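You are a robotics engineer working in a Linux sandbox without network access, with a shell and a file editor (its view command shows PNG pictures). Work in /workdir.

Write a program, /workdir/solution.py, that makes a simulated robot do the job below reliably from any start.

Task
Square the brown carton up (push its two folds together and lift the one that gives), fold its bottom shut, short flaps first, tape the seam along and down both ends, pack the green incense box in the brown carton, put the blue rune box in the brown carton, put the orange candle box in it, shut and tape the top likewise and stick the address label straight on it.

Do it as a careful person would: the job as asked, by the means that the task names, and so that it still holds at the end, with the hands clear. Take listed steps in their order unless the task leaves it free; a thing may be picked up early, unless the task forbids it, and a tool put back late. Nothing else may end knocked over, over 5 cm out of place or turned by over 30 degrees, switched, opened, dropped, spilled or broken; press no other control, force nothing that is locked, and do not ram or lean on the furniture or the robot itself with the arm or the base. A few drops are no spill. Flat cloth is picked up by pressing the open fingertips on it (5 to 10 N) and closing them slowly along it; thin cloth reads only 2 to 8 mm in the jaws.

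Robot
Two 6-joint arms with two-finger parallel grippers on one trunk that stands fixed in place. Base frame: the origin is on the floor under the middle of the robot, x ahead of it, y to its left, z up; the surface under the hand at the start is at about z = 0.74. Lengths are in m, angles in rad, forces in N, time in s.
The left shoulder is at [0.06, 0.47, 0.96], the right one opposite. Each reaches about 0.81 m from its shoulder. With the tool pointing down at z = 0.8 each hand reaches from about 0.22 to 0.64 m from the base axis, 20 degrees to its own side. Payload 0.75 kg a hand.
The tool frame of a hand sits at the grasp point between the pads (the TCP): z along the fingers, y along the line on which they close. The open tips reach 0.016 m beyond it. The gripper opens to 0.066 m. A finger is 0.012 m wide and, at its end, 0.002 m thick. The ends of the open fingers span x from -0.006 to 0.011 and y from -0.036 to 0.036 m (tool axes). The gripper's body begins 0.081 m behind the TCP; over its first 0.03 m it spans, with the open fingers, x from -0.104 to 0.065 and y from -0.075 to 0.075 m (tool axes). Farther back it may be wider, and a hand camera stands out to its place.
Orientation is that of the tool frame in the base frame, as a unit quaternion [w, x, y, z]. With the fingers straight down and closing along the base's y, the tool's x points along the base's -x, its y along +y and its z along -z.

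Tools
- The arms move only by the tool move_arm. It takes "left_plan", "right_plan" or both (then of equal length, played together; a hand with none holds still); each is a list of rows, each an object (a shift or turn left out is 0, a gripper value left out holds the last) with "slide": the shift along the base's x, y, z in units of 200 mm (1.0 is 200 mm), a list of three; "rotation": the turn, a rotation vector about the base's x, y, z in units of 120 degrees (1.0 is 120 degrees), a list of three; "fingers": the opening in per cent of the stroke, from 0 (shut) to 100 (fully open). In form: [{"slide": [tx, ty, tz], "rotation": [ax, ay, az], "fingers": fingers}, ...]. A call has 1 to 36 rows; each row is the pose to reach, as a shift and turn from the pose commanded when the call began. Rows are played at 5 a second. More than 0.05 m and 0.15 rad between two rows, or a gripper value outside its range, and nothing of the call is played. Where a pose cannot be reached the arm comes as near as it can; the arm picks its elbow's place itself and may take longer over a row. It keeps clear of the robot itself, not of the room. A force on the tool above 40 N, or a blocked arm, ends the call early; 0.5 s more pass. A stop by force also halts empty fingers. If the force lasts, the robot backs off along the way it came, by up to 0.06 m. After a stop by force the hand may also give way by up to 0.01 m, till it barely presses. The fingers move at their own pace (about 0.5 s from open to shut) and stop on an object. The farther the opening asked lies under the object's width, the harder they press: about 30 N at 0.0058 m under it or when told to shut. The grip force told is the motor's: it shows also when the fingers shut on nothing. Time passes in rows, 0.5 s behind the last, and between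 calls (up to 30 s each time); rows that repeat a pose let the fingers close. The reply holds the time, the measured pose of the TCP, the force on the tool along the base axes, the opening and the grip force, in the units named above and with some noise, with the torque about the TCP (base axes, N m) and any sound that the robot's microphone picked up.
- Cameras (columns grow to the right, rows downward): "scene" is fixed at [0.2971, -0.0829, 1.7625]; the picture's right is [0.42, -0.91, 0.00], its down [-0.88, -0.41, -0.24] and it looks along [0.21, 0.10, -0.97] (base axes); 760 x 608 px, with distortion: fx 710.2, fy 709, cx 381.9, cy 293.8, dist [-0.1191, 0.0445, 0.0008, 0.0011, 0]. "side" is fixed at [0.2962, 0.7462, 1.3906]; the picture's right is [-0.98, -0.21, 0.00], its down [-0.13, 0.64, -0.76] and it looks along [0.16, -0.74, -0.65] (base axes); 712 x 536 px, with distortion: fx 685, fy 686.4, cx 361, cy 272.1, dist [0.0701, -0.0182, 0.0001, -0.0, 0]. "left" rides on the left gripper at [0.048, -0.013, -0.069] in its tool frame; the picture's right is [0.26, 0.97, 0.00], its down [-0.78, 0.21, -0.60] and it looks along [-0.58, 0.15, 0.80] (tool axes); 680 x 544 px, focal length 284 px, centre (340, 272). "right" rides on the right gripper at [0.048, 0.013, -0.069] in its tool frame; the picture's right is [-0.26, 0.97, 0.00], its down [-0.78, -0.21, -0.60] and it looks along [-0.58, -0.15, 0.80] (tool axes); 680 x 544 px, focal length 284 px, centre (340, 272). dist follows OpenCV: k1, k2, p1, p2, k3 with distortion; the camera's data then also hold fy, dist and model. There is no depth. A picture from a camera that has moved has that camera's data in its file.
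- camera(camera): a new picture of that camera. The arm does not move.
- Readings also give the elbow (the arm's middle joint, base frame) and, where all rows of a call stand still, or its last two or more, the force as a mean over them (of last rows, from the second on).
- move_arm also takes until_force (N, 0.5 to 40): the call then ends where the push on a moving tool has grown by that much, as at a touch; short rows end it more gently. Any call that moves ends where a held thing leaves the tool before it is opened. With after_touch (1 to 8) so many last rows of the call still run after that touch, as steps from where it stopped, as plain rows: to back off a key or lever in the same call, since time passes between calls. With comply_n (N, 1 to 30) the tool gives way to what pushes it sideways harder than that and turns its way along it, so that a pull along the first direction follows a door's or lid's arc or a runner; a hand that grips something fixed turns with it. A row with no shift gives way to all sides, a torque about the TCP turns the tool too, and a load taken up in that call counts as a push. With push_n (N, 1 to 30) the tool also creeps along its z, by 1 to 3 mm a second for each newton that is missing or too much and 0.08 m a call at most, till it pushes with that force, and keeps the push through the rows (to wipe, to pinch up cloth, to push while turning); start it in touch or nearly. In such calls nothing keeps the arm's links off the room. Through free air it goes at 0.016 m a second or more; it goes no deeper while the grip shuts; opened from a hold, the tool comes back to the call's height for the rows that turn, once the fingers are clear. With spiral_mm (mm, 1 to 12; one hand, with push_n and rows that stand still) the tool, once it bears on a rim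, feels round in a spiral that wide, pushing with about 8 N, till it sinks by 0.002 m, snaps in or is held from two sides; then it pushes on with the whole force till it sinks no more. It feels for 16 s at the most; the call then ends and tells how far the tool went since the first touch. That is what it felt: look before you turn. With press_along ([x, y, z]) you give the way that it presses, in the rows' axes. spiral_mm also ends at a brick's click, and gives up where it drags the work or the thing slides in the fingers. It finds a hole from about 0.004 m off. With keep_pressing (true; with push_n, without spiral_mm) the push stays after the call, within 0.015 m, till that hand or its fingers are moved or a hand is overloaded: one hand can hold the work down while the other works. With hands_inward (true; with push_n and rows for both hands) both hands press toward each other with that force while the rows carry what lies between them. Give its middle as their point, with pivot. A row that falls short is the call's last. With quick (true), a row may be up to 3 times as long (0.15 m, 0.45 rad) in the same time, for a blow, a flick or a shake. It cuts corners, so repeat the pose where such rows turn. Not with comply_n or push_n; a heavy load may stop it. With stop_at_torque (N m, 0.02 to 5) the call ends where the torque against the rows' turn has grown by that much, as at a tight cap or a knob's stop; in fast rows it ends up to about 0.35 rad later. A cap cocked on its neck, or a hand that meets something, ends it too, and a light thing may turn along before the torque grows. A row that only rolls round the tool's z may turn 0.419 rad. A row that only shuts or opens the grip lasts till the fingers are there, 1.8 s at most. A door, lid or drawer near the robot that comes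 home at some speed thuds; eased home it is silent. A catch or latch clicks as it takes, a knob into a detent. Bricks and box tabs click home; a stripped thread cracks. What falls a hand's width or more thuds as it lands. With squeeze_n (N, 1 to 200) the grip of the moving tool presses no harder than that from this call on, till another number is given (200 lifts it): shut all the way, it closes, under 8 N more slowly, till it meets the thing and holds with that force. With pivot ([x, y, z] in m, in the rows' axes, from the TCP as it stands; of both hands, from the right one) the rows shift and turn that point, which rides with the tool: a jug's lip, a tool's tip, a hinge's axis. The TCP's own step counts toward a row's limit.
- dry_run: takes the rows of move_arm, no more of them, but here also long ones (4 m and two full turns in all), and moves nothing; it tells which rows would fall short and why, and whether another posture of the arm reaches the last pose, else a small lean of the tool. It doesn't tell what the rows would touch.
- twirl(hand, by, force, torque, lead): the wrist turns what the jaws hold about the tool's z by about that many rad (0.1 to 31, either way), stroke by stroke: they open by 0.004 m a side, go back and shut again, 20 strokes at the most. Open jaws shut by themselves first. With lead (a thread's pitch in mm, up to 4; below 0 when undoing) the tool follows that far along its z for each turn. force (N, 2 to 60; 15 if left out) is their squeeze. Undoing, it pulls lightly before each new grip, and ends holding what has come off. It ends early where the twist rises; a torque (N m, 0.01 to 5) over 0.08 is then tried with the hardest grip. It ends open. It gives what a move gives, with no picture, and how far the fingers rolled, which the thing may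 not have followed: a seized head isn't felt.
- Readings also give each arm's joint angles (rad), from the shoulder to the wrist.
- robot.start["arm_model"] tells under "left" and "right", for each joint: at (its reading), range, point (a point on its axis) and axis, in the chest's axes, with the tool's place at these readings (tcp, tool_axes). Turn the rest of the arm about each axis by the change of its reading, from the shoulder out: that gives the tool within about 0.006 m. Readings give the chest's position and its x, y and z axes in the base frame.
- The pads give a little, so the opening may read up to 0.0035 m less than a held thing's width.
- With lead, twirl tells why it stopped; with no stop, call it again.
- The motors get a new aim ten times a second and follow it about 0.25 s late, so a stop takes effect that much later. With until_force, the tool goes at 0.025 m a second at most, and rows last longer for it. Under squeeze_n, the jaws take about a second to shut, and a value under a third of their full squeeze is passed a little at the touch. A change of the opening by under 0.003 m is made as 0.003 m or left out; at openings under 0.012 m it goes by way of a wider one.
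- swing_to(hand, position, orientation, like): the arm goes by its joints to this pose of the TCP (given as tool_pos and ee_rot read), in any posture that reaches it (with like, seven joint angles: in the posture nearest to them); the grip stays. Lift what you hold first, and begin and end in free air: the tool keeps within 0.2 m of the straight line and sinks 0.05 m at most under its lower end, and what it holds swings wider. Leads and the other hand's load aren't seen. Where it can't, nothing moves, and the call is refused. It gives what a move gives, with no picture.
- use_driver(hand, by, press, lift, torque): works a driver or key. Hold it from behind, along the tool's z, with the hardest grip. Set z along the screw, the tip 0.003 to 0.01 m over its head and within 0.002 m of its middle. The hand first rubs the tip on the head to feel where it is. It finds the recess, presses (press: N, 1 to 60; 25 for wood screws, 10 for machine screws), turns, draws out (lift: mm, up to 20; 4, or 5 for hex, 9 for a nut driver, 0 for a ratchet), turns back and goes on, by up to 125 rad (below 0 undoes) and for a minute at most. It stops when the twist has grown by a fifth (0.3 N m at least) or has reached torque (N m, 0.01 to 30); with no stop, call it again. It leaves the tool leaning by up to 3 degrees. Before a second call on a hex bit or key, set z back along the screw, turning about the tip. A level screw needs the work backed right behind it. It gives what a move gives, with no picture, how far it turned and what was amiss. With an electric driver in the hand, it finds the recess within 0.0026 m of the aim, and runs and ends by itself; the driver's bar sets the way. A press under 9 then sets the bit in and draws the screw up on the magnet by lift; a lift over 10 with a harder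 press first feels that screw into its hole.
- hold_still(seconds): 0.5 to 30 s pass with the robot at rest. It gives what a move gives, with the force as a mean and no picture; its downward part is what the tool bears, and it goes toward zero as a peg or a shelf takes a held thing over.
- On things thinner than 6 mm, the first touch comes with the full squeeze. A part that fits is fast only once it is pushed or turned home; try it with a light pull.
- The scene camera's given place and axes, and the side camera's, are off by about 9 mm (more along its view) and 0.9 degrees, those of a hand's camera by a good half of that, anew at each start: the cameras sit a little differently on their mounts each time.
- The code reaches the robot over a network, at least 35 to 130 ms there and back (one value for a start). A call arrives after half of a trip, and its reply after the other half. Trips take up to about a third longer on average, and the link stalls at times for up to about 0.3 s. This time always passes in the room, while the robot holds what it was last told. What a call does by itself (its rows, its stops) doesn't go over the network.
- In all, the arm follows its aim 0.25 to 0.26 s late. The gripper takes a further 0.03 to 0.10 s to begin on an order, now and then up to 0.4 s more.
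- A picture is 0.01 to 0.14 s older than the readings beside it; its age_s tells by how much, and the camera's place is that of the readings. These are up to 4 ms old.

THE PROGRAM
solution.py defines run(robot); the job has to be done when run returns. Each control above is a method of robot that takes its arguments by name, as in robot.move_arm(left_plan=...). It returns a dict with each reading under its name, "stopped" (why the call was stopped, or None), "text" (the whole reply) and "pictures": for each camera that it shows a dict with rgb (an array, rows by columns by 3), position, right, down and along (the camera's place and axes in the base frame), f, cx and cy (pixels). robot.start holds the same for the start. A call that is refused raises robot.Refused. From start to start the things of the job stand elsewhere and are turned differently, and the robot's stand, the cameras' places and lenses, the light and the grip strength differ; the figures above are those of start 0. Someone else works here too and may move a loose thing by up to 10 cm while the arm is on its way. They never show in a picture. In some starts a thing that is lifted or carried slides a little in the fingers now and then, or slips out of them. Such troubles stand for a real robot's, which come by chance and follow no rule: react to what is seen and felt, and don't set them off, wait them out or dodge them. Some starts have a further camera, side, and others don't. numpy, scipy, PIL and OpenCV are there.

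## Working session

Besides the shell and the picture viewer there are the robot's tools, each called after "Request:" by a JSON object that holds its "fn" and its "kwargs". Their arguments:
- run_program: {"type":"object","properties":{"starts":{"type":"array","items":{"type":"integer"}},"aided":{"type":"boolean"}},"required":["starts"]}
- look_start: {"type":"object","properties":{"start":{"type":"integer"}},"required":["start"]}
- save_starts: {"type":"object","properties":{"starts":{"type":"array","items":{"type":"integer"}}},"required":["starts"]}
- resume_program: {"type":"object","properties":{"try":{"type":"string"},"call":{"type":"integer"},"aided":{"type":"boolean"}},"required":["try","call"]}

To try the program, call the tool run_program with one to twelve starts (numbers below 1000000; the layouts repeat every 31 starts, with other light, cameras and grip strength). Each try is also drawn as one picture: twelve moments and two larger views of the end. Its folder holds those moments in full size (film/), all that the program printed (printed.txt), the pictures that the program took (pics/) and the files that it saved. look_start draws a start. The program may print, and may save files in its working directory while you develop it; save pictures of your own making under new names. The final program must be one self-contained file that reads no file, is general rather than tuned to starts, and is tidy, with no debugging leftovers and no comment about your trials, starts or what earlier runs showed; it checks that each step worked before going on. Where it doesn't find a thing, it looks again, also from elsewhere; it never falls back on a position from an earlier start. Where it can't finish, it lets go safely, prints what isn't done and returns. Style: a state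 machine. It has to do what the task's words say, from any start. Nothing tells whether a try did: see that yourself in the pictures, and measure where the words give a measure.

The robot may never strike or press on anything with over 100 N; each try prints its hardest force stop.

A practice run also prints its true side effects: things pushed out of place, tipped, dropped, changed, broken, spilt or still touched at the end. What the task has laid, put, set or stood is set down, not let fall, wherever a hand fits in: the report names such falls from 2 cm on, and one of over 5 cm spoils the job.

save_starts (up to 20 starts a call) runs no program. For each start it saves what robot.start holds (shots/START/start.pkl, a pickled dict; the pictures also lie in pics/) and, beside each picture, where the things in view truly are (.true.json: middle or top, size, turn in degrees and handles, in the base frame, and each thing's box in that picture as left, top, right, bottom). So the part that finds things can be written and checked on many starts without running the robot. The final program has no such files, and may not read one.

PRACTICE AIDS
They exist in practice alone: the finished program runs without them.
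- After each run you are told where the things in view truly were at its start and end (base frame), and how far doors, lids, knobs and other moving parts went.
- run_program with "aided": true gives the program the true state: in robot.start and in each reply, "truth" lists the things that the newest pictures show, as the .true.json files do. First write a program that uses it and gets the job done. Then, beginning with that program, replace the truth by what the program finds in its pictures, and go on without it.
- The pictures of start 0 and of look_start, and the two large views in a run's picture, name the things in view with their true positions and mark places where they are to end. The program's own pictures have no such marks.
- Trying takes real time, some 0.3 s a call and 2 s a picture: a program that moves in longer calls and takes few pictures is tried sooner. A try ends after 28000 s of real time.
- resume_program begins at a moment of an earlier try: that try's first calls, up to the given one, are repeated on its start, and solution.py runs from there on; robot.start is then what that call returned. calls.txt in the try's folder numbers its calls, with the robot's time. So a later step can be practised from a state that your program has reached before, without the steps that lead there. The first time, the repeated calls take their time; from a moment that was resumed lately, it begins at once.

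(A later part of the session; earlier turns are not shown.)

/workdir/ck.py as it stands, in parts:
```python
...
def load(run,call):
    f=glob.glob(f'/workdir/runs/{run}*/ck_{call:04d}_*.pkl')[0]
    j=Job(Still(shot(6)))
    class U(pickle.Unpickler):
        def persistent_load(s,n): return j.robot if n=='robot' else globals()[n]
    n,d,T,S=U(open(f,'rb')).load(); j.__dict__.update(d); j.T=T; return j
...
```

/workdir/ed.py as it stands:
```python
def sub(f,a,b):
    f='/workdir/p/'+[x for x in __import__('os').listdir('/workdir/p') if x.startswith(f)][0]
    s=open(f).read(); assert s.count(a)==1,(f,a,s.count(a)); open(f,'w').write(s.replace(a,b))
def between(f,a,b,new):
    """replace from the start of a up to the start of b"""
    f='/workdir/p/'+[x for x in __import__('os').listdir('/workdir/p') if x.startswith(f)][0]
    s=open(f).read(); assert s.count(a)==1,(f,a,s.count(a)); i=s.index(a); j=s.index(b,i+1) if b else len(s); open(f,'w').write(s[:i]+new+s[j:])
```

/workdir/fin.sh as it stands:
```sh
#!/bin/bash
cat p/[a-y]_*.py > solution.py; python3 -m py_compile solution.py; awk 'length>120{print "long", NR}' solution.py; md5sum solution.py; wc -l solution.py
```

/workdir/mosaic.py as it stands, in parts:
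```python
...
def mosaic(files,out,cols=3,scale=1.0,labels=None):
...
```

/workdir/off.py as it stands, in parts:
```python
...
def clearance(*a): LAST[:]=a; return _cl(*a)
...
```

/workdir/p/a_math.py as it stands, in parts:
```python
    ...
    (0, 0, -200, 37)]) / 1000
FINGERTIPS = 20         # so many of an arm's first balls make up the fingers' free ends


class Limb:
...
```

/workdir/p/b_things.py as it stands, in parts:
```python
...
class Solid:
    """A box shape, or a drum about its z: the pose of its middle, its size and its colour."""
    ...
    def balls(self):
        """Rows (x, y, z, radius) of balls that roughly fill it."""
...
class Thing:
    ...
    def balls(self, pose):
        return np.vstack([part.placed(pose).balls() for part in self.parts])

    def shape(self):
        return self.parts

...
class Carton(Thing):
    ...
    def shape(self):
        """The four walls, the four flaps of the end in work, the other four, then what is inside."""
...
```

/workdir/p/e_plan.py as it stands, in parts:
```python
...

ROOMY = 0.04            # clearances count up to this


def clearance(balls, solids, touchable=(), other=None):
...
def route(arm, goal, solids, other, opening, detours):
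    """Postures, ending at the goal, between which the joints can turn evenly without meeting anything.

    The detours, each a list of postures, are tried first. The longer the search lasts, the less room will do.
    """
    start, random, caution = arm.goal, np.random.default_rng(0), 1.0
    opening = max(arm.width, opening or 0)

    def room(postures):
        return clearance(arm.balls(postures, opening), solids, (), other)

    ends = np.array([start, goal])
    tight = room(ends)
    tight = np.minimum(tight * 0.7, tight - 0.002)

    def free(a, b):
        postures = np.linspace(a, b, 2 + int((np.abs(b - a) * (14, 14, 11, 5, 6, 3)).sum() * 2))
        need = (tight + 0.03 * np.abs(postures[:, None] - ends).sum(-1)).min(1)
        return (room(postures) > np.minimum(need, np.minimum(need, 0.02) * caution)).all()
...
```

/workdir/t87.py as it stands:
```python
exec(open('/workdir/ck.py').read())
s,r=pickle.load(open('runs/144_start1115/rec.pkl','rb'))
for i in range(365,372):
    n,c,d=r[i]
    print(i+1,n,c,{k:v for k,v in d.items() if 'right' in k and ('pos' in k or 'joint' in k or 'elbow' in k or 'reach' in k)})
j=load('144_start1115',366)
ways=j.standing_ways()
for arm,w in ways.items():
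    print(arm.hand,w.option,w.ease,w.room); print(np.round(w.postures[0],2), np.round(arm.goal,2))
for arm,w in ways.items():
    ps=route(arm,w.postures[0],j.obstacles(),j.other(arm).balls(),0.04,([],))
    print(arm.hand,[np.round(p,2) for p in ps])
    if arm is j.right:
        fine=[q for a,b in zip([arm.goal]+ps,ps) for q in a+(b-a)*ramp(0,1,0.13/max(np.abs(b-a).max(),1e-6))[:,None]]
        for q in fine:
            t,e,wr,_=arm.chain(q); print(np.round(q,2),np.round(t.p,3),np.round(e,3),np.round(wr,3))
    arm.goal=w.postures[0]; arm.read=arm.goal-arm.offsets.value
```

```bash
cd /workdir && export OMP_NUM_THREADS=1 OPENBLAS_NUM_THREADS=1 && cat > e1.py <<'E'
from ed import *
sub('a_','''FINGERTIPS = 20         # so many of an arm's first balls make up the fingers' free ends
''','''FINGERTIPS = 20         # so many of an arm's first balls make up the fingers' free ends
LINKS = 10              # and so many of its last ones the forearm and the upper arm
''')
sub('e_','''ROOMY = 0.04            # clearances count up to this
''','''ROOMY = 0.04            # clearances count up to this
CHANCE = np.random.default_rng(0)       # shared by all searches, so that a second one takes another course
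''')
sub('e_','''    start, random, caution = arm.goal, np.random.default_rng(0), 1.0
    opening = max(arm.width, opening or 0)

    def room(postures):
        return clearance(arm.balls(postures, opening), solids, (), other)
''','''    start, caution, opening = arm.goal, 1.0, max(arm.width, opening or 0)
    post = Solid(arm.shoulder - Z * 0.03, (0.2, 0.2, 0.22), drum=True)      # the arm's own, which its hand must shun

    def room(postures):
        middles, radii = arm.balls(postures, opening)
        return np.minimum(clearance((middles, radii), solids, (), other),
                          clearance((middles[:, :-LINKS], radii[:-LINKS]), [post]))
''')
import re
s=open('p/e_plan.py').read()
s=re.sub(r'(?<![.\w])random\.(uniform|integers|normal)',r'CHANCE.\1',s)
open('p/e_plan.py','w').write(s)
E
python3 e1.py && grep -n "random\|CHANCE" p/[a-y]_*.py && python3 t87.py | sed -n 8,16p && ./fin.sh && cat off.py | head -50
```

```text
p/e_plan.py:6:CHANCE = np.random.default_rng(0)       # shared by all searches, so that a second one takes another course
p/e_plan.py:120:        return (q + (towards - q) * CHANCE.uniform(0, 0.5) * CHANCE.integers(0, 2, 6)
p/e_plan.py:121:                - vec(0, 0.6, 0, 0, 0, 0) * CHANCE.uniform(0.1, 1)
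p/e_plan.py:122:                + CHANCE.normal(0, wild, 6) * (0.3, 0.2, 0.4, 1, 0.7, 1))
p/e_plan.py:125:        pose = arm.fk(q).backed(CHANCE.uniform(0, 0.06)).moved(CHANCE.uniform((-0.02, -0.02, 0), (0.02, 0.02, 0.08)))
p/e_plan.py:135:            chain = near[CHANCE.integers(len(near)) if hard and attempt % 2 else 0]
left (25, -0.015, 180) 0.3565674881734155 2.016840402258644
[ 1.37  0.64  1.8  -1.41  1.13  2.36] [ 0.56 -0.01  1.78 -2.59 -0.93  2.16]
right (25, -0.015, 180) 0.25728587160126803 2.0669709134123573
[ 1.31  0.45  2.22 -1.58  1.07  2.61] [ 0.29 -0.13  1.91 -2.5  -1.07  1.89]
left [array([ 1.45,  0.24,  1.75, -1.1 ,  0.87,  1.81]), array([ 1.37,  0.64,  1.8 , -1.41,  1.13,  2.36])]
right [array([ 0.74, -0.69,  1.88, -2.39, -0.9 ,  2.15]), array([ 1.34,  0.15,  2.36, -1.51,  0.79,  1.78]), array([ 1.31,  0.45,  2.22, -1.58,  1.07,  2.61])]
[ 0.38 -0.24  1.91 -2.48 -1.04  1.94] [ 0.367 -0.235  1.093] [ 0.046 -0.476  1.265] [ 0.324 -0.366  1.238]
[ 0.47 -0.35  1.9  -2.46 -1.01  1.99] [ 0.335 -0.212  1.141] [ 0.017 -0.493  1.262] [ 0.285 -0.357  1.269]
[ 0.56 -0.47  1.9  -2.44 -0.97  2.05] [ 0.296 -0.197  1.188] [-0.009 -0.514  1.254] [ 0.243 -0.356  1.297]
08a6d7168316a5b9139838233f4ba620  solution.py
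2882 solution.py
"""offline feasibility: the job with ideal outcomes on the true layouts"""
exec(open('/workdir/core.py').read())
import traceback
def layout(n):
    f=f'/workdir/v/lay{n}.pkl'
    if not os.path.exists(f):
        s=shot(n); b=Cell(Still(s)); v=View(b.scene,s['pictures']['scene'],b.arms); e=table_edge(v); b.edge=e
        ok=b.search(b.leaflet,[v],(e+0.47,0),0.15,np.radians(np.r_[-36:37:6])); g=b.leaflet.ground
        T=truth(n); P={}
        for th in b.boxes+[b.feeder,b.gun,b.carton]+b.trays:
            if TNAME.get(th.name,th.name) in T: th.put(true_ground(th,T))
            else:
                sh=b.search(th,[v],*(((b.feeder,b.gun)[b.trays.index(th)].centre,0.13) if th in b.trays else ((0.5,0),0.7))); print(n,'perceived',th.name,round(sh,2))
                if th is b.carton: b.orient_flat_carton(v)
            b.things.append(th); P[th.name]=(*th.ground.p[:2],th.ground.yaw)
        pickle.dump((e,g.p[0],g.p[1],g.yaw,ok,P,{k:x for k,x in s.items() if k!='pictures'}),open(f,'wb'))
    return pickle.load(open(f,'rb'))
TURN={'brown carton':180,'label feeder':90}; TNAME={'label feeder':'address label','tape gun':'red tape gun'}
def true_ground(th,T):
    g=tground(T[TNAME.get(th.name,th.name)],TURN.get(th.name,0))
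    return g@Pose((0.141,-0.05,0)) if th.name=='tape gun' else g
START=shot(6)
class Ideal(Job):
    def __init__(s,n):
        s.lay=layout(n); super().__init__(Still(dict(s.lay[6],pictures=START['pictures']))); s.notes=[]; s.info=[]
        for a in s.arms: a.camera.mount=MOUNT[a.hand]
    def sync(s,opening=None,arms=()):
        for a in s.arms: a.read=a.goal.copy()
        for a in arms:
            if opening is not None: a.width=max(opening,0.0035) if opening==0 else opening
    def swing(s,a,q,h=0): a.command(q); s.sync()
    def play(s,plans,opening=None,**k):
        for a,p in plans.items(): a.command(*p[-1])
        s.sync(opening,plans)
    def take(s,arm,thing,grasp,least): super().take(arm,thing,grasp,0); arm.width=least+0.007
    def feel(s,steps,h,p): return {a:0. for a in steps}
    def picture(s,c): return None
    def confirm(s,*a): pass
    def regrasp(s,*a): return 1
    def look_at_tape(s):
        s.watch(); return True,True
    def listen(s): return 'rip'
    def taping_ways(s,g):
        w=super().taping_ways(g); s.tw=(mm(s.footing.p[:2]),round(deg(s.footing.yaw)),[(x.option,round(x.ease,2),round(x.room*1e3)) for x in w.values()]); return w
    def tape(s,*a): r=super().tape(*a); s.info.append(s.tw); return r
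    def pass_through(s,a,ps,opening=None):
        if a.thing is s.gun:
            ends=[a.goal]+ps; R=a.fk(np.vstack([np.linspace(x,y,12) for x,y in zip(ends,ends[1:])])).R
            s.info.append('%.2f/%d'%(np.abs((np.cross(R@a.load[1],Z)*R[...,1]).sum(-1)).max()*5.9,len(ps)))
        super().pass_through(a,ps,opening)
```

```bash
cd /workdir && cp solution.py old/solution_145.py && rm -rf old/p_145 && cp -r p old/p_145 && python3 -c "import ast;ast.parse(open('solution.py').read())" && grep -c "truth\|open(" solution.py
```

```text
0
```

Request:
{"fn": "run_program", "kwargs": {"starts": [341,342,343,344,345,346,347,348]}}

```text
start 341: the program ran to its end; ended at 1235 s after 684 calls; force stops 0; side effects: none; picture: runs/145_start341/film.png
truly, at the start (base frame, m): brown carton middle [0.465, 0.085, 0.742], turned -90.0 degrees; green incense box middle [0.509, 0.244, 0.762], turned 0.0 degrees; brown carton inside top [0.42, 0.085, 0.818], turned -90.0 degrees; blue rune box middle [0.422, -0.314, 0.765], turned -114.0 degrees; orange candle box middle [0.521, -0.332, 0.774], turned -103.0 degrees; address label middle [0.516, 0.379, 0.824], turned -3.0 degrees; brown carton back bottom flap middle [0.376, -0.065, 0.751], turned to 0.0 degrees (shut 90.0, open 0.0); brown carton back wall middle [0.465, -0.065, 0.751], turned to 178.0 degrees (shut 90.0, open 0.0); brown carton left bottom flap middle [0.38, 0.12, 0.748], turned to 0.0 degrees (shut 90.0, open 0.0); brown carton front bottom flap middle [0.376, 0.085, 0.742], turned to 0.0 degrees (shut 90.0, open 0.0); brown carton left wall middle [0.465, 0.12, 0.748], turned to 2.0 degrees (shut 90.0, open 0.0); brown carton back top flap middle [0.554, -0.065, 0.751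], turned to 0.0 degrees (shut 90.0, open 0.0); brown carton left top flap middle [0.55, 0.12, 0.748], turned to 0.0 degrees (shut 90.0, open 0.0); brown carton front top flap middle [0.554, 0.085, 0.742], turned to 0.0 degrees (shut 90.0, open 0.0); order board middle [0.514, 0.344, 0.744], turned -3.0 degrees; label feeder middle [0.517, 0.405, 0.786], turned -3.0 degrees
truly, at the end (base frame, m): brown carton middle [0.542, -0.046, 0.792], turned -57.0 degrees; green incense box middle [0.446, -0.119, 0.76], turned -60.0 degrees; brown carton inside top [0.478, -0.088, 0.748], turned -57.0 degrees; blue rune box middle [0.518, -0.11, 0.763], turned -58.0 degrees; orange candle box middle [0.471, -0.037, 0.772], turned 32.0 degrees; address label middle [0.456, -0.101, 0.845], turned -147.0 degrees; brown carton back wall middle [0.413, -0.13, 0.792], turned to 90.1 degrees (shut 90.0, open 0.0); brown carton back top flap middle [0.445, -0.109, 0.843], turned to 90.2 degrees (shut 90.0, open 0.0); brown carton left top flap middle [0.438, -0.026, 0.839], turned to 89.8 degrees (shut 90.0, open 0.0); brown carton right top flap middle [0.518, -0.15, 0.839], turned to 89.8 degrees (shut 90.0, open 0.0); brown carton left wall middle [0.417, 0.006, 0.792], turned to 89.9 degrees (shut 90.0, open 0.0); brown carton back bottom flap middle [0.445, -0.109, 0.742], turned to 90.0 degrees (shut 90.0, open 0.0); brown carton front top flap middle [0.51, -0.067, 0.843], turned to 90.2 degrees (shut 90.0, open 0.0); brown carton right wall middle [0.538, -0.182, 0.792], turned to 89.9 degrees (shut 90.0, open 0.0); brown carton left bottom flap middle [0.438, -0.026, 0.745], turned to 89.7 degrees (shut 90.0, open 0.0); order board middle [0.514, 0.344, 0.744], turned -3.0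 degrees
truly, parts that move: brown carton back bottom flap turns from 90 (shut) to 0 (open) degrees: 0 at the start, -0.4 to 90.3 on the way, 90 at the end; brown carton back wall turns from 90 (shut) to 0 (open) degrees: 178 at the start, 69.6 to 178 on the way, 90.1 at the end; brown carton left bottom flap turns from 90 (shut) to 0 (open) degrees: 0 at the start, -20.6 to 90.3 on the way, 89.7 at the end; brown carton front bottom flap turns from 90 (shut) to 0 (open) degrees: 0 at the start, -1.1 to 90.3 on the way, 90 at the end; brown carton left wall turns from 90 (shut) to 0 (open) degrees: 2 at the start, 2 to 110.4 on the way, 89.9 at the end; brown carton back top flap turns from 90 (shut) to 0 (open) degrees: 0 at the start, -40.9 to 90.3 on the way, 90.2 at the end; brown carton left top flap turns from 90 (shut) to 0 (open) degrees: 0 at the start, -41.4 to 95 on the way, 89.8 at the end; brown carton front top flap turns from 90 (shut) to 0 (open) degrees: 0 at the start, -38 to 90.3 on the way, 90.2 at the end
The job is done.

start 342: the program ran to its end; ended at 1244 s after 723 calls; force stops 0; side effects: none; picture: runs/145_start342/film.png
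truly, at the start (base frame, m): brown carton middle [0.417, 0.01, 0.742], turned -81.0 degrees; green incense box middle [0.516, 0.255, 0.762], turned -3.0 degrees; brown carton inside top [0.373, 0.003, 0.818], turned -81.0 degrees; blue rune box middle [0.658, -0.465, 0.765], turned 96.0 degrees; orange candle box middle [0.563, -0.499, 0.774], turned 107.0 degrees; address label middle [0.53, 0.389, 0.824], turned -6.0 degrees; brown carton back bottom flap middle [0.353, -0.152, 0.751], turned to 0.0 degrees (shut 90.0, open 0.0); brown carton back wall middle [0.441, -0.138, 0.751], turned to 178.0 degrees (shut 90.0, open 0.0); brown carton left bottom flap middle [0.327, 0.031, 0.748], turned to 0.0 degrees (shut 90.0, open 0.0); red tape gun middle [0.516, -0.36, 0.778], turned -159.0 degrees; brown carton front bottom flap middle [0.329, -0.004, 0.742], turned to 0.0 degrees (shut 90.0, open 0.0); brown carton back top flap middle [0.529, -0.123, 0.751], turned to 0.0 degrees (shut 90.0, open 0.0); brown carton left wall middle [0.411, 0.045, 0.748], turned to 2.0 degrees (shut 90.0, open 0.0); brown carton left top flap middle [0.495, 0.059, 0.748], turned to 0.0 degrees (shut 90.0, open 0.0); tape gun board middle [0.527, -0.42, 0.744], turned 101.0 degrees; brown carton front top flap middle [0.504, 0.025, 0.742], turned to 0.0 degrees (shut 90.0, open 0.0)
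truly, at the end (base frame, m): brown carton middle [0.534, -0.047, 0.792], turned -57.0 degrees; green incense box middle [0.436, -0.119, 0.76], turned -54.0 degrees; brown carton inside top [0.469, -0.089, 0.748], turned -57.0 degrees; blue rune box middle [0.51, -0.114, 0.763], turned 123.0 degrees; orange candle box middle [0.466, -0.04, 0.772], turned -148.0 degrees; address label middle [0.448, -0.104, 0.845], turned -147.0 degrees; brown carton back wall middle [0.405, -0.131, 0.792], turned to 90.1 degrees (shut 90.0, open 0.0); brown carton back top flap middle [0.437, -0.11, 0.843], turned to 90.0 degrees (shut 90.0, open 0.0); brown carton left top flap middle [0.429, -0.027, 0.839], turned to 89.7 degrees (shut 90.0, open 0.0); brown carton right top flap middle [0.509, -0.151, 0.839], turned to 89.7 degrees (shut 90.0, open 0.0); brown carton left wall middle [0.408, 0.005, 0.792], turned to 89.9 degrees (shut 90.0, open 0.0); brown carton back bottom flap middle [0.437, -0.11, 0.742], turned to 90.0 degrees (shut 90.0, open 0.0); brown carton front top flap middle [0.502, -0.068, 0.843], turned to 90.0 degrees (shut 90.0, open 0.0); brown carton left bottom flap middle [0.429, -0.027, 0.745], turned to 89.7 degrees (shut 90.0, open 0.0); brown carton right wall middle [0.53, -0.183, 0.792], turned to 89.9 degrees (shut 90.0, open 0.0); red tape gun middle [0.513, -0.359, 0.778], turned -158.0 degrees
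truly, parts that move: brown carton back bottom flap turns from 90 (shut) to 0 (open) degrees: 0 at the start, 0 to 90.3 on the way, 90 at the end; brown carton back wall turns from 90 (shut) to 0 (open) degrees: 178 at the start, 68.4 to 178 on the way, 90.1 at the end; brown carton left bottom flap turns from 90 (shut) to 0 (open) degrees: 0 at the start, -22.3 to 94.4 on the way, 89.7 at the end; brown carton front bottom flap turns from 90 (shut) to 0 (open) degrees: 0 at the start, -1.4 to 90.3 on the way, 90 at the end; brown carton back top flap turns from 90 (shut) to 0 (open) degrees: 0 at the start, -39.3 to 90.3 on the way, 90 at the end; brown carton left wall turns from 90 (shut) to 0 (open) degrees: 2 at the start, 2 to 111.6 on the way, 89.9 at the end; brown carton left top flap turns from 90 (shut) to 0 (open) degrees: 0 at the start, -41.9 to 96.2 on the way, 89.7 at the end; brown carton front top flap turns from 90 (shut) to 0 (open) degrees: 0 at the start, -37.4 to 90.2 on the way, 90 at the end
The job is done.

start 343: the program ran to its end; ended at 1290 s after 698 calls; force stops 0; side effects: none; picture: runs/145_start343/film.png
truly, at the start (base frame, m): brown carton middle [0.465, 0.085, 0.742], turned -90.0 degrees; green incense box middle [0.387, 0.382, 0.762], turned -86.0 degrees; brown carton inside top [0.42, 0.085, 0.818], turned -90.0 degrees; blue rune box middle [0.434, -0.542, 0.765], turned -16.0 degrees; orange candle box middle [0.438, -0.441, 0.774], turned -5.0 degrees; address label middle [0.522, 0.383, 0.824], turned -89.0 degrees; brown carton back bottom flap middle [0.376, -0.065, 0.751], turned to 0.0 degrees (shut 90.0, open 0.0); brown carton left bottom flap middle [0.38, 0.12, 0.748],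 turned to 0.0 degrees (shut 90.0, open 0.0); brown carton front bottom flap middle [0.376, 0.085, 0.742], turned to 0.0 degrees (shut 90.0, open 0.0); brown carton back wall middle [0.465, -0.065, 0.751], turned to 178.0 degrees (shut 90.0, open 0.0); brown carton left wall middle [0.465, 0.12, 0.748], turned to 2.0 degrees (shut 90.0, open 0.0); brown carton left top flap middle [0.55, 0.12, 0.748], turned to 0.0 degrees (shut 90.0, open 0.0); brown carton back top flap middle [0.554, -0.065, 0.751], turned to 0.0 degrees (shut 90.0, open 0.0); brown carton front top flap middle [0.554, 0.085, 0.742], turned to 0.0 degrees (shut 90.0, open 0.0); order board middle [0.487, 0.383, 0.744], turned -89.0 degrees; label feeder middle [0.548, 0.384, 0.786], turned -90.0 degrees
truly, at the end (base frame, m): brown carton middle [0.537, -0.048, 0.792], turned -56.0 degrees; green incense box middle [0.442, -0.125, 0.76], turned -56.0 degrees; brown carton inside top [0.473, -0.091, 0.748], turned -56.0 degrees; blue rune box middle [0.515, -0.112, 0.763], turned 124.0 degrees; orange candle box middle [0.465, -0.037, 0.772], turned 34.0 degrees; address label middle [0.492, -0.074, 0.845], turned -145.0 degrees; brown carton back top flap middle [0.441, -0.113, 0.843], turned to 89.9 degrees (shut 90.0, open 0.0); brown carton back wall middle [0.41, -0.134, 0.792], turned to 90.2 degrees (shut 90.0, open 0.0); brown carton left top flap middle [0.432, -0.03, 0.839], turned to 89.9 degrees (shut 90.0, open 0.0); brown carton right top flap middle [0.515, -0.152, 0.839], turned to 89.9 degrees (shut 90.0, open 0.0); brown carton left wall middle [0.411, 0.002, 0.792], turned to 89.8 degrees (shut 90.0, open 0.0); brown carton back bottom flap middle [0.441, -0.113, 0.742],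 turned to 90.0 degrees (shut 90.0, open 0.0); brown carton front top flap middle [0.505, -0.069, 0.843], turned to 90.2 degrees (shut 90.0, open 0.0); brown carton left bottom flap middle [0.432, -0.03, 0.745], turned to 89.7 degrees (shut 90.0, open 0.0); brown carton right wall middle [0.536, -0.184, 0.792], turned to 89.8 degrees (shut 90.0, open 0.0); order board middle [0.487, 0.383, 0.744], turned -89.0 degrees
truly, parts that move: brown carton back bottom flap turns from 90 (shut) to 0 (open) degrees: 0 at the start, 0 to 90.3 on the way, 90 at the end; brown carton left bottom flap turns from 90 (shut) to 0 (open) degrees: 0 at the start, -21.8 to 94.9 on the way, 89.7 at the end; brown carton front bottom flap turns from 90 (shut) to 0 (open) degrees: 0 at the start, 0 to 90.3 on the way, 90 at the end; brown carton back wall turns from 90 (shut) to 0 (open) degrees: 178 at the start, 70.1 to 178 on the way, 90.2 at the end; brown carton left wall turns from 90 (shut) to 0 (open) degrees: 2 at the start, 2 to 109.9 on the way, 89.8 at the end; brown carton left top flap turns from 90 (shut) to 0 (open) degrees: 0 at the start, -42 to 98.9 on the way, 89.9 at the end; brown carton back top flap turns from 90 (shut) to 0 (open) degrees: 0 at the start, -40.6 to 90.3 on the way, 89.9 at the end; brown carton front top flap turns from 90 (shut) to 0 (open) degrees: 0 at the start, -36.7 to 90.3 on the way, 90.2 at the end
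The job is done.

start 344: the program ran to its end; ended at 1260 s after 697 calls; force stops 0; side effects: none; picture: runs/145_start344/film.png
truly, at the start (base frame, m): brown carton middle [0.464, 0.03, 0.742], turned -87.0 degrees; green incense box middle [0.411, 0.354, 0.762], turned -97.0 degrees; brown carton inside top [0.42, 0.027, 0.818], turned -87.0 degrees; blue rune box middle [0.507, -0.586, 0.765], turned 12.0 degrees; orange candle box middle [0.464, -0.494, 0.774], turned 23.0 degrees; address label middle [0.543, 0.33, 0.824], turned -100.0 degrees; brown carton left bottom flap middle [0.378, 0.061, 0.748], turned to 0.0 degrees (shut 90.0, open 0.0); brown carton back bottom flap middle [0.383, -0.124, 0.751], turned to 0.0 degrees (shut 90.0, open 0.0); brown carton front bottom flap middle [0.376, 0.025, 0.742], turned to 0.0 degrees (shut 90.0, open 0.0); brown carton left wall middle [0.463, 0.065, 0.748], turned to 2.0 degrees (shut 90.0, open 0.0); brown carton back wall middle [0.471, -0.12, 0.751], turned to 178.0 degrees (shut 90.0, open 0.0); brown carton left top flap middle [0.548, 0.069, 0.748], turned to 0.0 degrees (shut 90.0, open 0.0); brown carton front top flap middle [0.553, 0.034, 0.742], turned to 0.0 degrees (shut 90.0, open 0.0); brown carton back top flap middle [0.56, -0.116, 0.751], turned to 0.0 degrees (shut 90.0, open 0.0); order board middle [0.509, 0.336, 0.744], turned -100.0 degrees; label feeder middle [0.569, 0.325, 0.786], turned -100.0 degrees
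truly, at the end (base frame, m): brown carton middle [0.546, -0.051, 0.792], turned -57.0 degrees; green incense box middle [0.449, -0.124, 0.76], turned -58.0 degrees; brown carton inside top [0.481, -0.092, 0.748], turned -57.0 degrees; blue rune box middle [0.522, -0.117, 0.763], turned 122.0 degrees; orange candle box middle [0.475, -0.042, 0.772], turned -148.0 degrees; address label middle [0.503, -0.075, 0.846], turned -147.0 degrees; brown carton back top flap middle [0.449, -0.114, 0.843], turned to 89.8 degrees (shut 90.0, open 0.0); brown carton back wall middle [0.417, -0.135, 0.792], turned to 90.1 degrees (shut 90.0, open 0.0); brown carton left top flap middle [0.441, -0.031, 0.839], turned to 89.7 degrees (shut 90.0, open 0.0); brown carton right top flap middle [0.522, -0.154, 0.839], turned to 89.7 degrees (shut 90.0, open 0.0); brown carton back bottom flap middle [0.449, -0.114, 0.742], turned to 90.0 degrees (shut 90.0, open 0.0); brown carton left wall middle [0.42, 0.001, 0.792], turned to 89.9 degrees (shut 90.0, open 0.0); brown carton front top flap middle [0.514, -0.071, 0.843], turned to 90.0 degrees (shut 90.0, open 0.0); brown carton right wall middle [0.542, -0.186, 0.792], turned to 89.9 degrees (shut 90.0, open 0.0); brown carton left bottom flap middle [0.441, -0.031, 0.745], turned to 89.7 degrees (shut 90.0, open 0.0); order board middle [0.509, 0.336, 0.744], turned -100.0 degrees
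truly, parts that move: brown carton left bottom flap turns from 90 (shut) to 0 (open) degrees: 0 at the start, -21.3 to 92.9 on the way, 89.7 at the end; brown carton back bottom flap turns from 90 (shut) to 0 (open) degrees: 0 at the start, 0 to 90.2 on the way, 90 at the end; brown carton front bottom flap turns from 90 (shut) to 0 (open) degrees: 0 at the start, -0.1 to 90.3 on the way, 90 at the end; brown carton left wall turns from 90 (shut) to 0 (open) degrees: 2 at the start, 2 to 110.3 on the way, 89.9 at the end; brown carton back wall turns from 90 (shut) to 0 (open) degrees: 178 at the start, 69.7 to 178 on the way, 90.1 at the end; brown carton left top flap turns from 90 (shut) to 0 (open) degrees: 0 at the start, -42.4 to 94.5 on the way, 89.7 at the end; brown carton front top flap turns from 90 (shut) to 0 (open) degrees: 0 at the start, -36.7 to 90.1 on the way, 90 at the end; brown carton back top flap turns from 90 (shut) to 0 (open) degrees: 0 at the start, -41.9 to 90.3 on the way, 89.8 at the end
The job is done.

start 345: the program ran to its end; ended at 1270 s after 709 calls; force stops 0; side effects: none; picture: runs/145_start345/film.png
truly, at the start (base frame, m): brown carton middle [0.359, -0.07, 0.742], turned -79.0 degrees; green incense box middle [0.368, 0.268, 0.762], turned -83.0 degrees; brown carton inside top [0.315, -0.079, 0.818], turned -79.0 degrees; blue rune box middle [0.351, -0.465, 0.765], turned -79.0 degrees; orange candle box middle [0.443, -0.423, 0.774], turned -68.0 degrees; address label middle [0.503, 0.278, 0.824], turned -86.0 degrees; brown carton back wall middle [0.387, -0.218, 0.751], turned to 178.0 degrees (shut 90.0, open 0.0); brown carton back bottom flap middle [0.3, -0.234, 0.751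], turned to 0.0 degrees (shut 90.0, open 0.0); brown carton back top flap middle [0.474, -0.201, 0.751], turned to 0.0 degrees (shut 90.0, open 0.0); brown carton front bottom flap middle [0.272, -0.087, 0.742], turned to 0.0 degrees (shut 90.0, open 0.0); brown carton left bottom flap middle [0.269, -0.052, 0.748], turned to 0.0 degrees (shut 90.0, open 0.0); brown carton left wall middle [0.352, -0.036, 0.748], turned to 2.0 degrees (shut 90.0, open 0.0); brown carton front top flap middle [0.446, -0.054, 0.742], turned to 0.0 degrees (shut 90.0, open 0.0); brown carton left top flap middle [0.436, -0.02, 0.748], turned to 0.0 degrees (shut 90.0, open 0.0); tape gun board middle [0.486, -0.5, 0.744], turned -74.0 degrees; red tape gun middle [0.502, -0.559, 0.778], turned 26.0 degrees
truly, at the end (base frame, m): brown carton middle [0.542, -0.045, 0.792], turned -56.0 degrees; green incense box middle [0.447, -0.125, 0.76], turned -59.0 degrees; brown carton inside top [0.478, -0.087, 0.748], turned -56.0 degrees; blue rune box middle [0.522, -0.116, 0.763], turned 124.0 degrees; orange candle box middle [0.469, -0.038, 0.772], turned 123.0 degrees; address label middle [0.498, -0.069, 0.845], turned -146.0 degrees; brown carton back wall middle [0.414, -0.13, 0.792], turned to 90.1 degrees (shut 90.0, open 0.0); brown carton back top flap middle [0.446, -0.109, 0.843], turned to 89.9 degrees (shut 90.0, open 0.0); brown carton left top flap middle [0.437, -0.026, 0.839], turned to 89.9 degrees (shut 90.0, open 0.0); brown carton right top flap middle [0.519, -0.149, 0.839], turned to 89.9 degrees (shut 90.0, open 0.0); brown carton left wall middle [0.416, 0.006, 0.792], turned to 89.9 degrees (shut 90.0, open 0.0); order board middle [0.468, 0.276, 0.744], turned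 -86.0 degrees; brown carton back bottom flap middle [0.446, -0.109, 0.742], turned to 90.0 degrees (shut 90.0, open 0.0); brown carton front top flap middle [0.51, -0.066, 0.843], turned to 90.2 degrees (shut 90.0, open 0.0); label feeder middle [0.529, 0.28, 0.786], turned -86.0 degrees; brown carton right wall middle [0.54, -0.181, 0.792], turned to 89.9 degrees (shut 90.0, open 0.0)
truly, parts that move: brown carton back wall turns from 90 (shut) to 0 (open) degrees: 178 at the start, 70.7 to 178 on the way, 90.1 at the end; brown carton back bottom flap turns from 90 (shut) to 0 (open) degrees: 0 at the start, -0.1 to 90.3 on the way, 90 at the end; brown carton back top flap turns from 90 (shut) to 0 (open) degrees: 0 at the start, -41.5 to 90.3 on the way, 89.9 at the end; brown carton front bottom flap turns from 90 (shut) to 0 (open) degrees: 0 at the start, -0.2 to 90.3 on the way, 90 at the end; brown carton left bottom flap turns from 90 (shut) to 0 (open) degrees: 0 at the start, -22.3 to 94.1 on the way, 89.7 at the end; brown carton left wall turns from 90 (shut) to 0 (open) degrees: 2 at the start, 2 to 109.3 on the way, 89.9 at the end; brown carton front top flap turns from 90 (shut) to 0 (open) degrees: 0 at the start, -38.5 to 90.3 on the way, 90.2 at the end; brown carton left top flap turns from 90 (shut) to 0 (open) degrees: 0 at the start, -42.4 to 96.8 on the way, 89.9 at the end
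The job is done.

start 346: the program ran to its end; ended at 1231 s after 691 calls; force stops 0; side effects: none; picture: runs/145_start346/film.png
truly, at the start (base frame, m): brown carton middle [0.481, 0.077, 0.742], turned -90.0 degrees; green incense box middle [0.415, 0.385, 0.762], turned -87.0 degrees; brown carton inside top [0.437, 0.077, 0.818], turned -90.0 degrees; blue rune box middle [0.721, -0.392, 0.765], turned 105.0 degrees; orange candle box middle [0.633, -0.441, 0.774], turned 116.0 degrees; address label middle [0.55, 0.385, 0.824], turned -90.0 degrees; brown carton back bottom flap middle [0.392, -0.072, 0.751], turned to 0.0 degrees (shut 90.0, open 0.0); brown carton left bottom flap middle [0.396, 0.113, 0.748], turned to 0.0 degrees (shut 90.0, open 0.0); brown carton front bottom flap middle [0.392, 0.077, 0.742], turned to 0.0 degrees (shut 90.0, open 0.0); brown carton left wall middle [0.481, 0.112, 0.748], turned to 2.0 degrees (shut 90.0, open 0.0); brown carton back wall middle [0.481, -0.073, 0.751], turned to 178.0 degrees (shut 90.0, open 0.0); brown carton left top flap middle [0.566, 0.112, 0.748], turned to 0.0 degrees (shut 90.0, open 0.0); order board middle [0.515, 0.385, 0.744], turned -90.0 degrees; brown carton front top flap middle [0.57, 0.077, 0.742], turned to 0.0 degrees (shut 90.0, open 0.0); label feeder middle [0.576, 0.385, 0.786], turned -90.0 degrees; brown carton back top flap middle [0.57, -0.073, 0.751], turned to 0.0 degrees (shut 90.0, open 0.0)
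truly, at the end (base frame, m): brown carton middle [0.535, -0.049, 0.792], turned -57.0 degrees; green incense box middle [0.44, -0.125, 0.76], turned -58.0 degrees; blue rune box middle [0.511, -0.117, 0.763], turned 123.0 degrees; orange candle box middle [0.466, -0.042, 0.772], turned -147.0 degrees; address label middle [0.492, -0.074, 0.845], turned -146.0 degrees; brown carton back top flap middle [0.438, -0.112, 0.843], turned to 89.9 degrees (shut 90.0, open 0.0); brown carton back wall middle [0.407, -0.133, 0.792], turned to 90.2 degrees (shut 90.0, open 0.0); brown carton left top flap middle [0.43, -0.03, 0.839], turned to 89.8 degrees (shut 90.0, open 0.0); brown carton right top flap middle [0.511, -0.153, 0.839], turned to 89.8 degrees (shut 90.0, open 0.0); brown carton left wall middle [0.409, 0.002, 0.792], turned to 89.8 degrees (shut 90.0, open 0.0); brown carton back bottom flap middle [0.438, -0.112, 0.742], turned to 90.0 degrees (shut 90.0, open 0.0); brown carton front top flap middle [0.503, -0.07, 0.843], turned to 90.1 degrees (shut 90.0, open 0.0); brown carton right wall middle [0.532, -0.185, 0.792], turned to 89.8 degrees (shut 90.0, open 0.0); brown carton left bottom flap middle [0.43, -0.03, 0.745], turned to 89.7 degrees (shut 90.0, open 0.0); red tape gun middle [0.569, -0.302, 0.778], turned -150.0 degrees; order board middle [0.515, 0.385, 0.744], turned -90.0 degrees
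truly, parts that move: brown carton back bottom flap turns from 90 (shut) to 0 (open) degrees: 0 at the start, -0.6 to 90.3 on the way, 90 at the end; brown carton left bottom flap turns from 90 (shut) to 0 (open) degrees: 0 at the start, -21.4 to 93.9 on the way, 89.7 at the end; brown carton front bottom flap turns from 90 (shut) to 0 (open) degrees: 0 at the start, -0.6 to 90.3 on the way, 90 at the end; brown carton left wall turns from 90 (shut) to 0 (open) degrees: 2 at the start, 2 to 109.8 on the way, 89.8 at the end; brown carton back wall turns from 90 (shut) to 0 (open) degrees: 178 at the start, 70.2 to 178 on the way, 90.2 at the end; brown carton left top flap turns from 90 (shut) to 0 (open) degrees: 0 at the start, -41.3 to 96.2 on the way, 89.8 at the end; brown carton front top flap turns from 90 (shut) to 0 (open) degrees: 0 at the start, -36.1 to 90.2 on the way, 90.1 at the end; brown carton back top flap turns from 90 (shut) to 0 (open) degrees: 0 at the start, -40.4 to 90.3 on the way, 89.9 at the end
The job is done.

start 347: the program ran to its end; ended at 1290 s after 719 calls; force stops 0; side effects: none; picture: runs/145_start347/film.png
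truly, at the start (base frame, m): brown carton middle [0.465, 0.035, 0.742], turned -90.0 degrees; green incense box middle [0.488, 0.293, 0.762], turned -78.0 degrees; brown carton inside top [0.42, 0.035, 0.818], turned -90.0 degrees; blue rune box middle [0.417, -0.432, 0.765], turned -78.0 degrees; orange candle box middle [0.508, -0.388, 0.774], turned -67.0 degrees; address label middle [0.622, 0.315, 0.824], turned -81.0 degrees; brown carton left bottom flap middle [0.38, 0.07, 0.748], turned to 0.0 degrees (shut 90.0, open 0.0); brown carton left wall middle [0.465, 0.07, 0.748], turned to 2.0 degrees (shut 90.0, open 0.0); brown carton front bottom flap middle [0.376, 0.035, 0.742], turned to 0.0 degrees (shut 90.0, open 0.0); brown carton left top flap middle [0.55, 0.07, 0.748], turned to 0.0 degrees (shut 90.0, open 0.0); brown carton back bottom flap middle [0.376, -0.115, 0.751], turned to 0.0 degrees (shut 90.0, open 0.0); brown carton front top flap middle [0.554, 0.035, 0.742], turned to 0.0 degrees (shut 90.0, open 0.0); brown carton right bottom flap middle [0.38, -0.15, 0.744], turned to -0.0 degrees (shut 90.0, open 0.0); order board middle [0.587, 0.309, 0.744], turned -81.0 degrees; brown carton back wall middle [0.465, -0.115, 0.751], turned to 178.0 degrees (shut 90.0, open 0.0); label feeder middle [0.647, 0.319, 0.786], turned -81.0 degrees
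truly, at the end (base frame, m): brown carton middle [0.536, -0.048, 0.792], turned -56.0 degrees; green incense box middle [0.443, -0.124, 0.76], turned -56.0 degrees; brown carton inside top [0.472, -0.091, 0.748], turned -56.0 degrees; blue rune box middle [0.516, -0.116, 0.763], turned 125.0 degrees; orange candle box middle [0.466, -0.042, 0.772], turned 33.0 degrees; address label middle [0.453, -0.099, 0.845], turned -146.0 degrees; brown carton back top flap middle [0.44, -0.113, 0.843], turned to 90.0 degrees (shut 90.0, open 0.0); brown carton back wall middle [0.409, -0.134, 0.792], turned to 90.2 degrees (shut 90.0, open 0.0); brown carton left top flap middle [0.431, -0.03, 0.839], turned to 89.9 degrees (shut 90.0, open 0.0); brown carton right top flap middle [0.514, -0.152, 0.839], turned to 89.9 degrees (shut 90.0, open 0.0); brown carton left wall middle [0.409, 0.002, 0.792], turned to 89.8 degrees (shut 90.0, open 0.0); brown carton back bottom flap middle [0.44, -0.113, 0.742], turned to 90.0 degrees (shut 90.0, open 0.0); brown carton front top flap middle [0.504, -0.069, 0.843], turned to 90.2 degrees (shut 90.0, open 0.0); brown carton left bottom flap middle [0.431, -0.03, 0.745], turned to 89.7 degrees (shut 90.0, open 0.0); brown carton right wall middle [0.535, -0.183, 0.792], turned to 89.8 degrees (shut 90.0, open 0.0); brown carton right bottom flap middle [0.514, -0.152, 0.745], turned to 89.7 degrees (shut 90.0, open 0.0)
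truly, parts that move: brown carton left bottom flap turns from 90 (shut) to 0 (open) degrees: 0 at the start, -21.4 to 90.6 on the way, 89.7 at the end; brown carton left wall turns from 90 (shut) to 0 (open) degrees: 2 at the start, 2 to 109.7 on the way, 89.8 at the end; brown carton front bottom flap turns from 90 (shut) to 0 (open) degrees: 0 at the start, -0.3 to 90.3 on the way, 90 at the end; brown carton left top flap turns from 90 (shut) to 0 (open) degrees: 0 at the start, -42.1 to 96.8 on the way, 89.9 at the end; brown carton back bottom flap turns from 90 (shut) to 0 (open) degrees: 0 at the start, 0 to 90.3 on the way, 90 at the end; brown carton front top flap turns from 90 (shut) to 0 (open) degrees: 0 at the start, -38.8 to 90.3 on the way, 90.2 at the end; brown carton right bottom flap turns from 90 (shut) to 0 (open) degrees: -0 at the start, -22.5 to 100.6 on the way, 89.7 at the end; brown carton back wall turns from 90 (shut) to 0 (open) degrees: 178 at the start, 70.3 to 178 on the way, 90.2 at the end
Trouble as I tried to square the carton: the carton has stayed flat
The job is done.

start 348: the program ran to its end; ended at 1746 s after 932 calls; force stops 0; side effects: none; picture: runs/145_start348/film.png
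truly, at the start (base frame, m): green incense box middle [0.6, 0.308, 0.762], turned 84.0 degrees; brown carton inside top [0.409, 0.028, 0.818], turned -84.0 degrees; blue rune box middle [0.663, -0.436, 0.765], turned 105.0 degrees; orange candle box middle [0.575, -0.485, 0.774], turned 116.0 degrees; address label middle [0.466, 0.328, 0.824], turned 81.0 degrees; brown carton left bottom flap middle [0.365, 0.059, 0.748], turned to 0.0 degrees (shut 90.0, open 0.0); brown carton front bottom flap middle [0.365, 0.023, 0.742], turned to 0.0 degrees (shut 90.0, open 0.0); brown carton left wall middle [0.449, 0.068, 0.748], turned to 2.0 degrees (shut 90.0, open 0.0); brown carton left top flap middle [0.534, 0.077, 0.748], turned to 0.0 degrees (shut 90.0, open 0.0); label feeder middle [0.441, 0.332, 0.786], turned 81.0 degrees; brown carton front top flap middle [0.542, 0.042, 0.742], turned to 0.0 degrees (shut 90.0, open 0.0); brown carton back bottom flap middle [0.381, -0.126, 0.751], turned to 0.0 degrees (shut 90.0, open 0.0); brown carton right bottom flap middle [0.389, -0.16, 0.744], turned to -0.0 degrees (shut 90.0, open 0.0); brown carton back wall middle [0.469, -0.116, 0.751], turned to 178.0 degrees (shut 90.0, open 0.0); order board middle [0.501, 0.323, 0.744], turned 81.0 degrees; brown carton right wall middle [0.473, -0.151, 0.744], turned to 2.0 degrees (shut 90.0, open 0.0)
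truly, at the end (base frame, m): brown carton middle [0.446, 0.072, 0.792], turned -16.0 degrees; green incense box middle [0.425, -0.047, 0.76], turned 163.0 degrees; brown carton inside top [0.425, -0.002, 0.748], turned -16.0 degrees; blue rune box middle [0.472, 0.006, 0.763], turned 164.0 degrees; orange candle box middle [0.388, 0.035, 0.772], turned -107.0 degrees; address label middle [0.43, 0.015, 0.846], turned 74.0 degrees; brown carton left top flap middle [0.354, 0.018, 0.839], turned to 89.9 degrees (shut 90.0, open 0.0); brown carton left wall middle [0.317, 0.029, 0.792], turned to 89.9 degrees (shut 90.0, open 0.0); brown carton back top flap middle [0.414, -0.039, 0.843], turned to 89.9 degrees (shut 90.0, open 0.0); brown carton back wall middle [0.404, -0.076, 0.792], turned to 90.1 degrees (shut 90.0, open 0.0); label feeder middle [0.441, 0.332, 0.786], turned 81.0 degrees; brown carton front top flap middle [0.435, 0.035, 0.843], turned to 90.2 degrees (shut 90.0, open 0.0); brown carton left bottom flap middle [0.354, 0.018, 0.745], turned to 89.7 degrees (shut 90.0, open 0.0); brown carton back bottom flap middle [0.414, -0.039, 0.742], turned to 90.0 degrees (shut 90.0, open 0.0); brown carton right top flap middle [0.496, -0.022, 0.839], turned to 89.9 degrees (shut 90.0, open 0.0); brown carton front bottom flap middle [0.435, 0.035, 0.742], turned to 90.0 degrees (shut 90.0, open 0.0)
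truly, parts that move: brown carton left bottom flap turns from 90 (shut) to 0 (open) degrees: 0 at the start, -21.5 to 90.3 on the way, 89.7 at the end; brown carton front bottom flap turns from 90 (shut) to 0 (open) degrees: 0 at the start, -1.4 to 90.3 on the way, 90 at the end; brown carton left wall turns from 90 (shut) to 0 (open) degrees: 2 at the start, 2 to 109.7 on the way, 89.9 at the end; brown carton left top flap turns from 90 (shut) to 0 (open) degrees: 0 at the start, -41.6 to 94 on the way, 89.9 at the end; brown carton front top flap turns from 90 (shut) to 0 (open) degrees: 0 at the start, -37.1 to 90.3 on the way, 90.2 at the end; brown carton back bottom flap turns from 90 (shut) to 0 (open) degrees: 0 at the start, -1.3 to 90.3 on the way, 90 at the end; brown carton right bottom flap turns from 90 (shut) to 0 (open) degrees: -0 at the start, -21.1 to 96.6 on the way, 89.7 at the end; brown carton back wall turns from 90 (shut) to 0 (open) degrees: 178 at the start, 70.3 to 178 on the way, 90.1 at the end
The job is done.
```

```bash
cd /workdir && ls runs/145_start348/film runs/145_start348 && python3 -c "
import cv2
for f in ('runs/145_start348/film.png',): print(cv2.imread(f).shape)"; cat mosaic.py
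```

```text
runs/145_start348:
calls.txt
film
film.png
pics
printed.txt
solution.py

runs/145_start348/film:
00_0s.png
01_217s.png
02_520s.png
03_872s.png
04_1047s.png
05_1150s.png
06_1300s.png
07_1390s.png
08_1450s.png
09_1600s.png
10_1663s.png
11_1746s.png
(1000, 1280, 3)
import sys,cv2,numpy as np
def mosaic(files,out,cols=3,scale=1.0,labels=None):
    ims=[cv2.imread(f) if isinstance(f,str) else f for f in files]
    ims=[cv2.resize(i,None,fx=scale,fy=scale,interpolation=cv2.INTER_AREA) for i in ims]
    h=max(i.shape[0] for i in ims);w=max(i.shape[1] for i in ims)
    rows=(len(ims)+cols-1)//cols
    M=np.zeros((rows*h,cols*w,3),np.uint8)
    for k,i in enumerate(ims):
        r,c=divmod(k,cols)
        M[r*h:r*h+i.shape[0],c*w:c*w+i.shape[1]]=i
        t=labels[k] if labels else (files[k][-28:] if isinstance(files[k],str) else str(k))
        cv2.putText(M,t,(c*w+4,r*h+14),0,0.45,(0,255,255),1)
    cv2.imwrite(out,M)
if __name__=='__main__':
    mosaic(sys.argv[4:],sys.argv[1],int(sys.argv[2]),float(sys.argv[3]))
```

View /workdir/runs/145_start348/film.png

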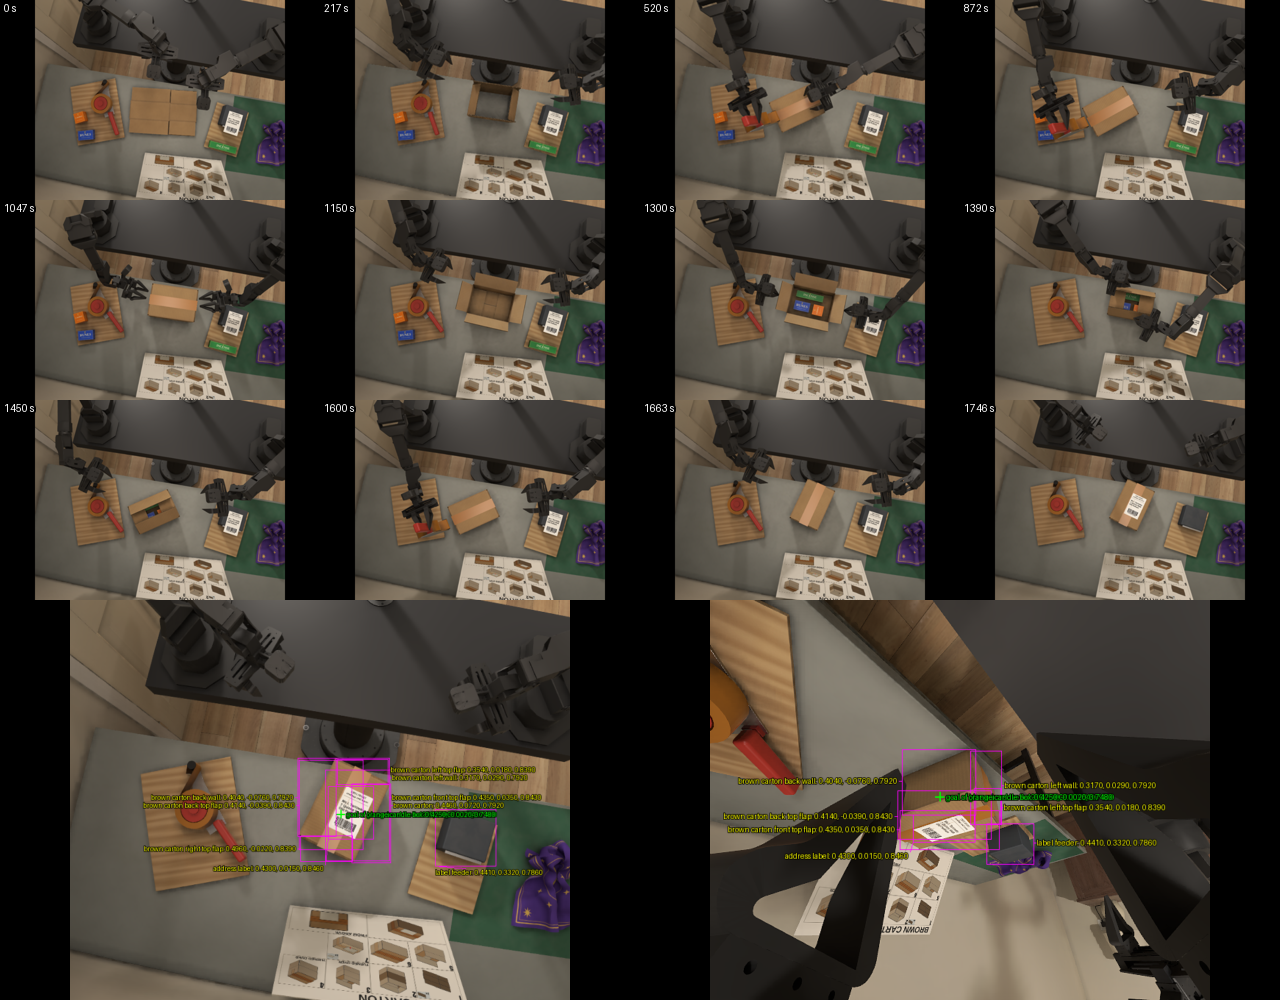

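```bash
cd /workdir && export OMP_NUM_THREADS=1 OPENBLAS_NUM_THREADS=1 && ls runs/145_start341/pics | grep png | sort -n | tail -30 | tr '\n' ' '; grep -n "def label_is_on" -A22 p/i_pack.py; ls t7*.py t8*.py | xargs -I{} sh -c 'echo {}: $(head -c 150 {} | tr "\n" " ")' | cut -c1-170 | grep -i "tape\|end\|final" 
```

```text
567_right.png 568_scene.png 574_scene.png 575_left.png 576_right.png 580_left.png 582_right.png 583_scene.png 584_scene.png 588_right.png 592_right.png 609_left.png 610_scene.png 617_scene.png 618_left.png 619_right.png 658_left.png 659_scene.png 676_right.png 677_scene.png 678_scene.png 683_left.png 686_left.png 696_scene.png 697_left.png 698_right.png 699_scene.png 715_left.png 717_right.png 718_scene.png 276:    def label_is_on(self):
277-        """Look whether the label lies on the carton's top, and straight."""
278-        label, views = self.label, self.look_round()
279-        self.locate(views)
280-        return (self.track(label, views, ROUGHLY, (20, 12, 6, 3, 2)) > SURE
281-                and abs(wrap(label.pose.yaw - self.carton.ground.yaw, math.pi)) < rad(8))
t70.py: """hanging label: headings of the long and the short axis against the final skew""" exec(open('ck.py').read()) import re as _re for d in sorted(glob.g
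```

```bash
cd /workdir && export OMP_NUM_THREADS=1 OPENBLAS_NUM_THREADS=1 && cat > ends.py <<'E'
"""the last look round of each try of a batch, cropped about the carton"""
import sys,glob,json,cv2,numpy as np
from mosaic import mosaic
ims,labels=[],[]
for d in sorted(glob.glob(f'runs/{sys.argv[1]}_start*'))[int(sys.argv[2]):int(sys.argv[3])]:
    fs=sorted(glob.glob(d+'/pics/*.png'),key=lambda f:int(f.split('/')[-1].split('_')[0]))
    for cam in ('left','right','scene'):
        f=[x for x in fs if x.endswith(cam+'.png')][-1]; im=cv2.imread(f)
        h,w=im.shape[:2]
        if cam=='scene':
            j=json.load(open(f[:-4]+'.json')); p=np.array([0.46,-0.06,0.84])-j['position']; z=p@j['along']; c=(j['cx']+j['f']*(p@j['right'])/z,j['cy']+j['f']*(p@j['down'])/z); r=(170,130)
        else: c=(w/2,h/2-85); r=(136,104)
        x,y=int(max(0,c[0]-r[0])),int(max(0,c[1]-r[1]))
        im=cv2.resize(im[y:y+2*r[1],x:x+2*r[0]],(408,312),interpolation=cv2.INTER_CUBIC)
        im=np.clip(im*(200/np.percentile(im,97)),0,255).astype('u1')
        ims.append(im); labels.append(d.split('start')[1]+' '+cam)
mosaic(ims,sys.argv[4],3,1.0,labels)
E
python3 ends.py 145 0 4 v/m1.png; python3 ends.py 145 4 8 v/m2.png
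```

```text
(no output)
```

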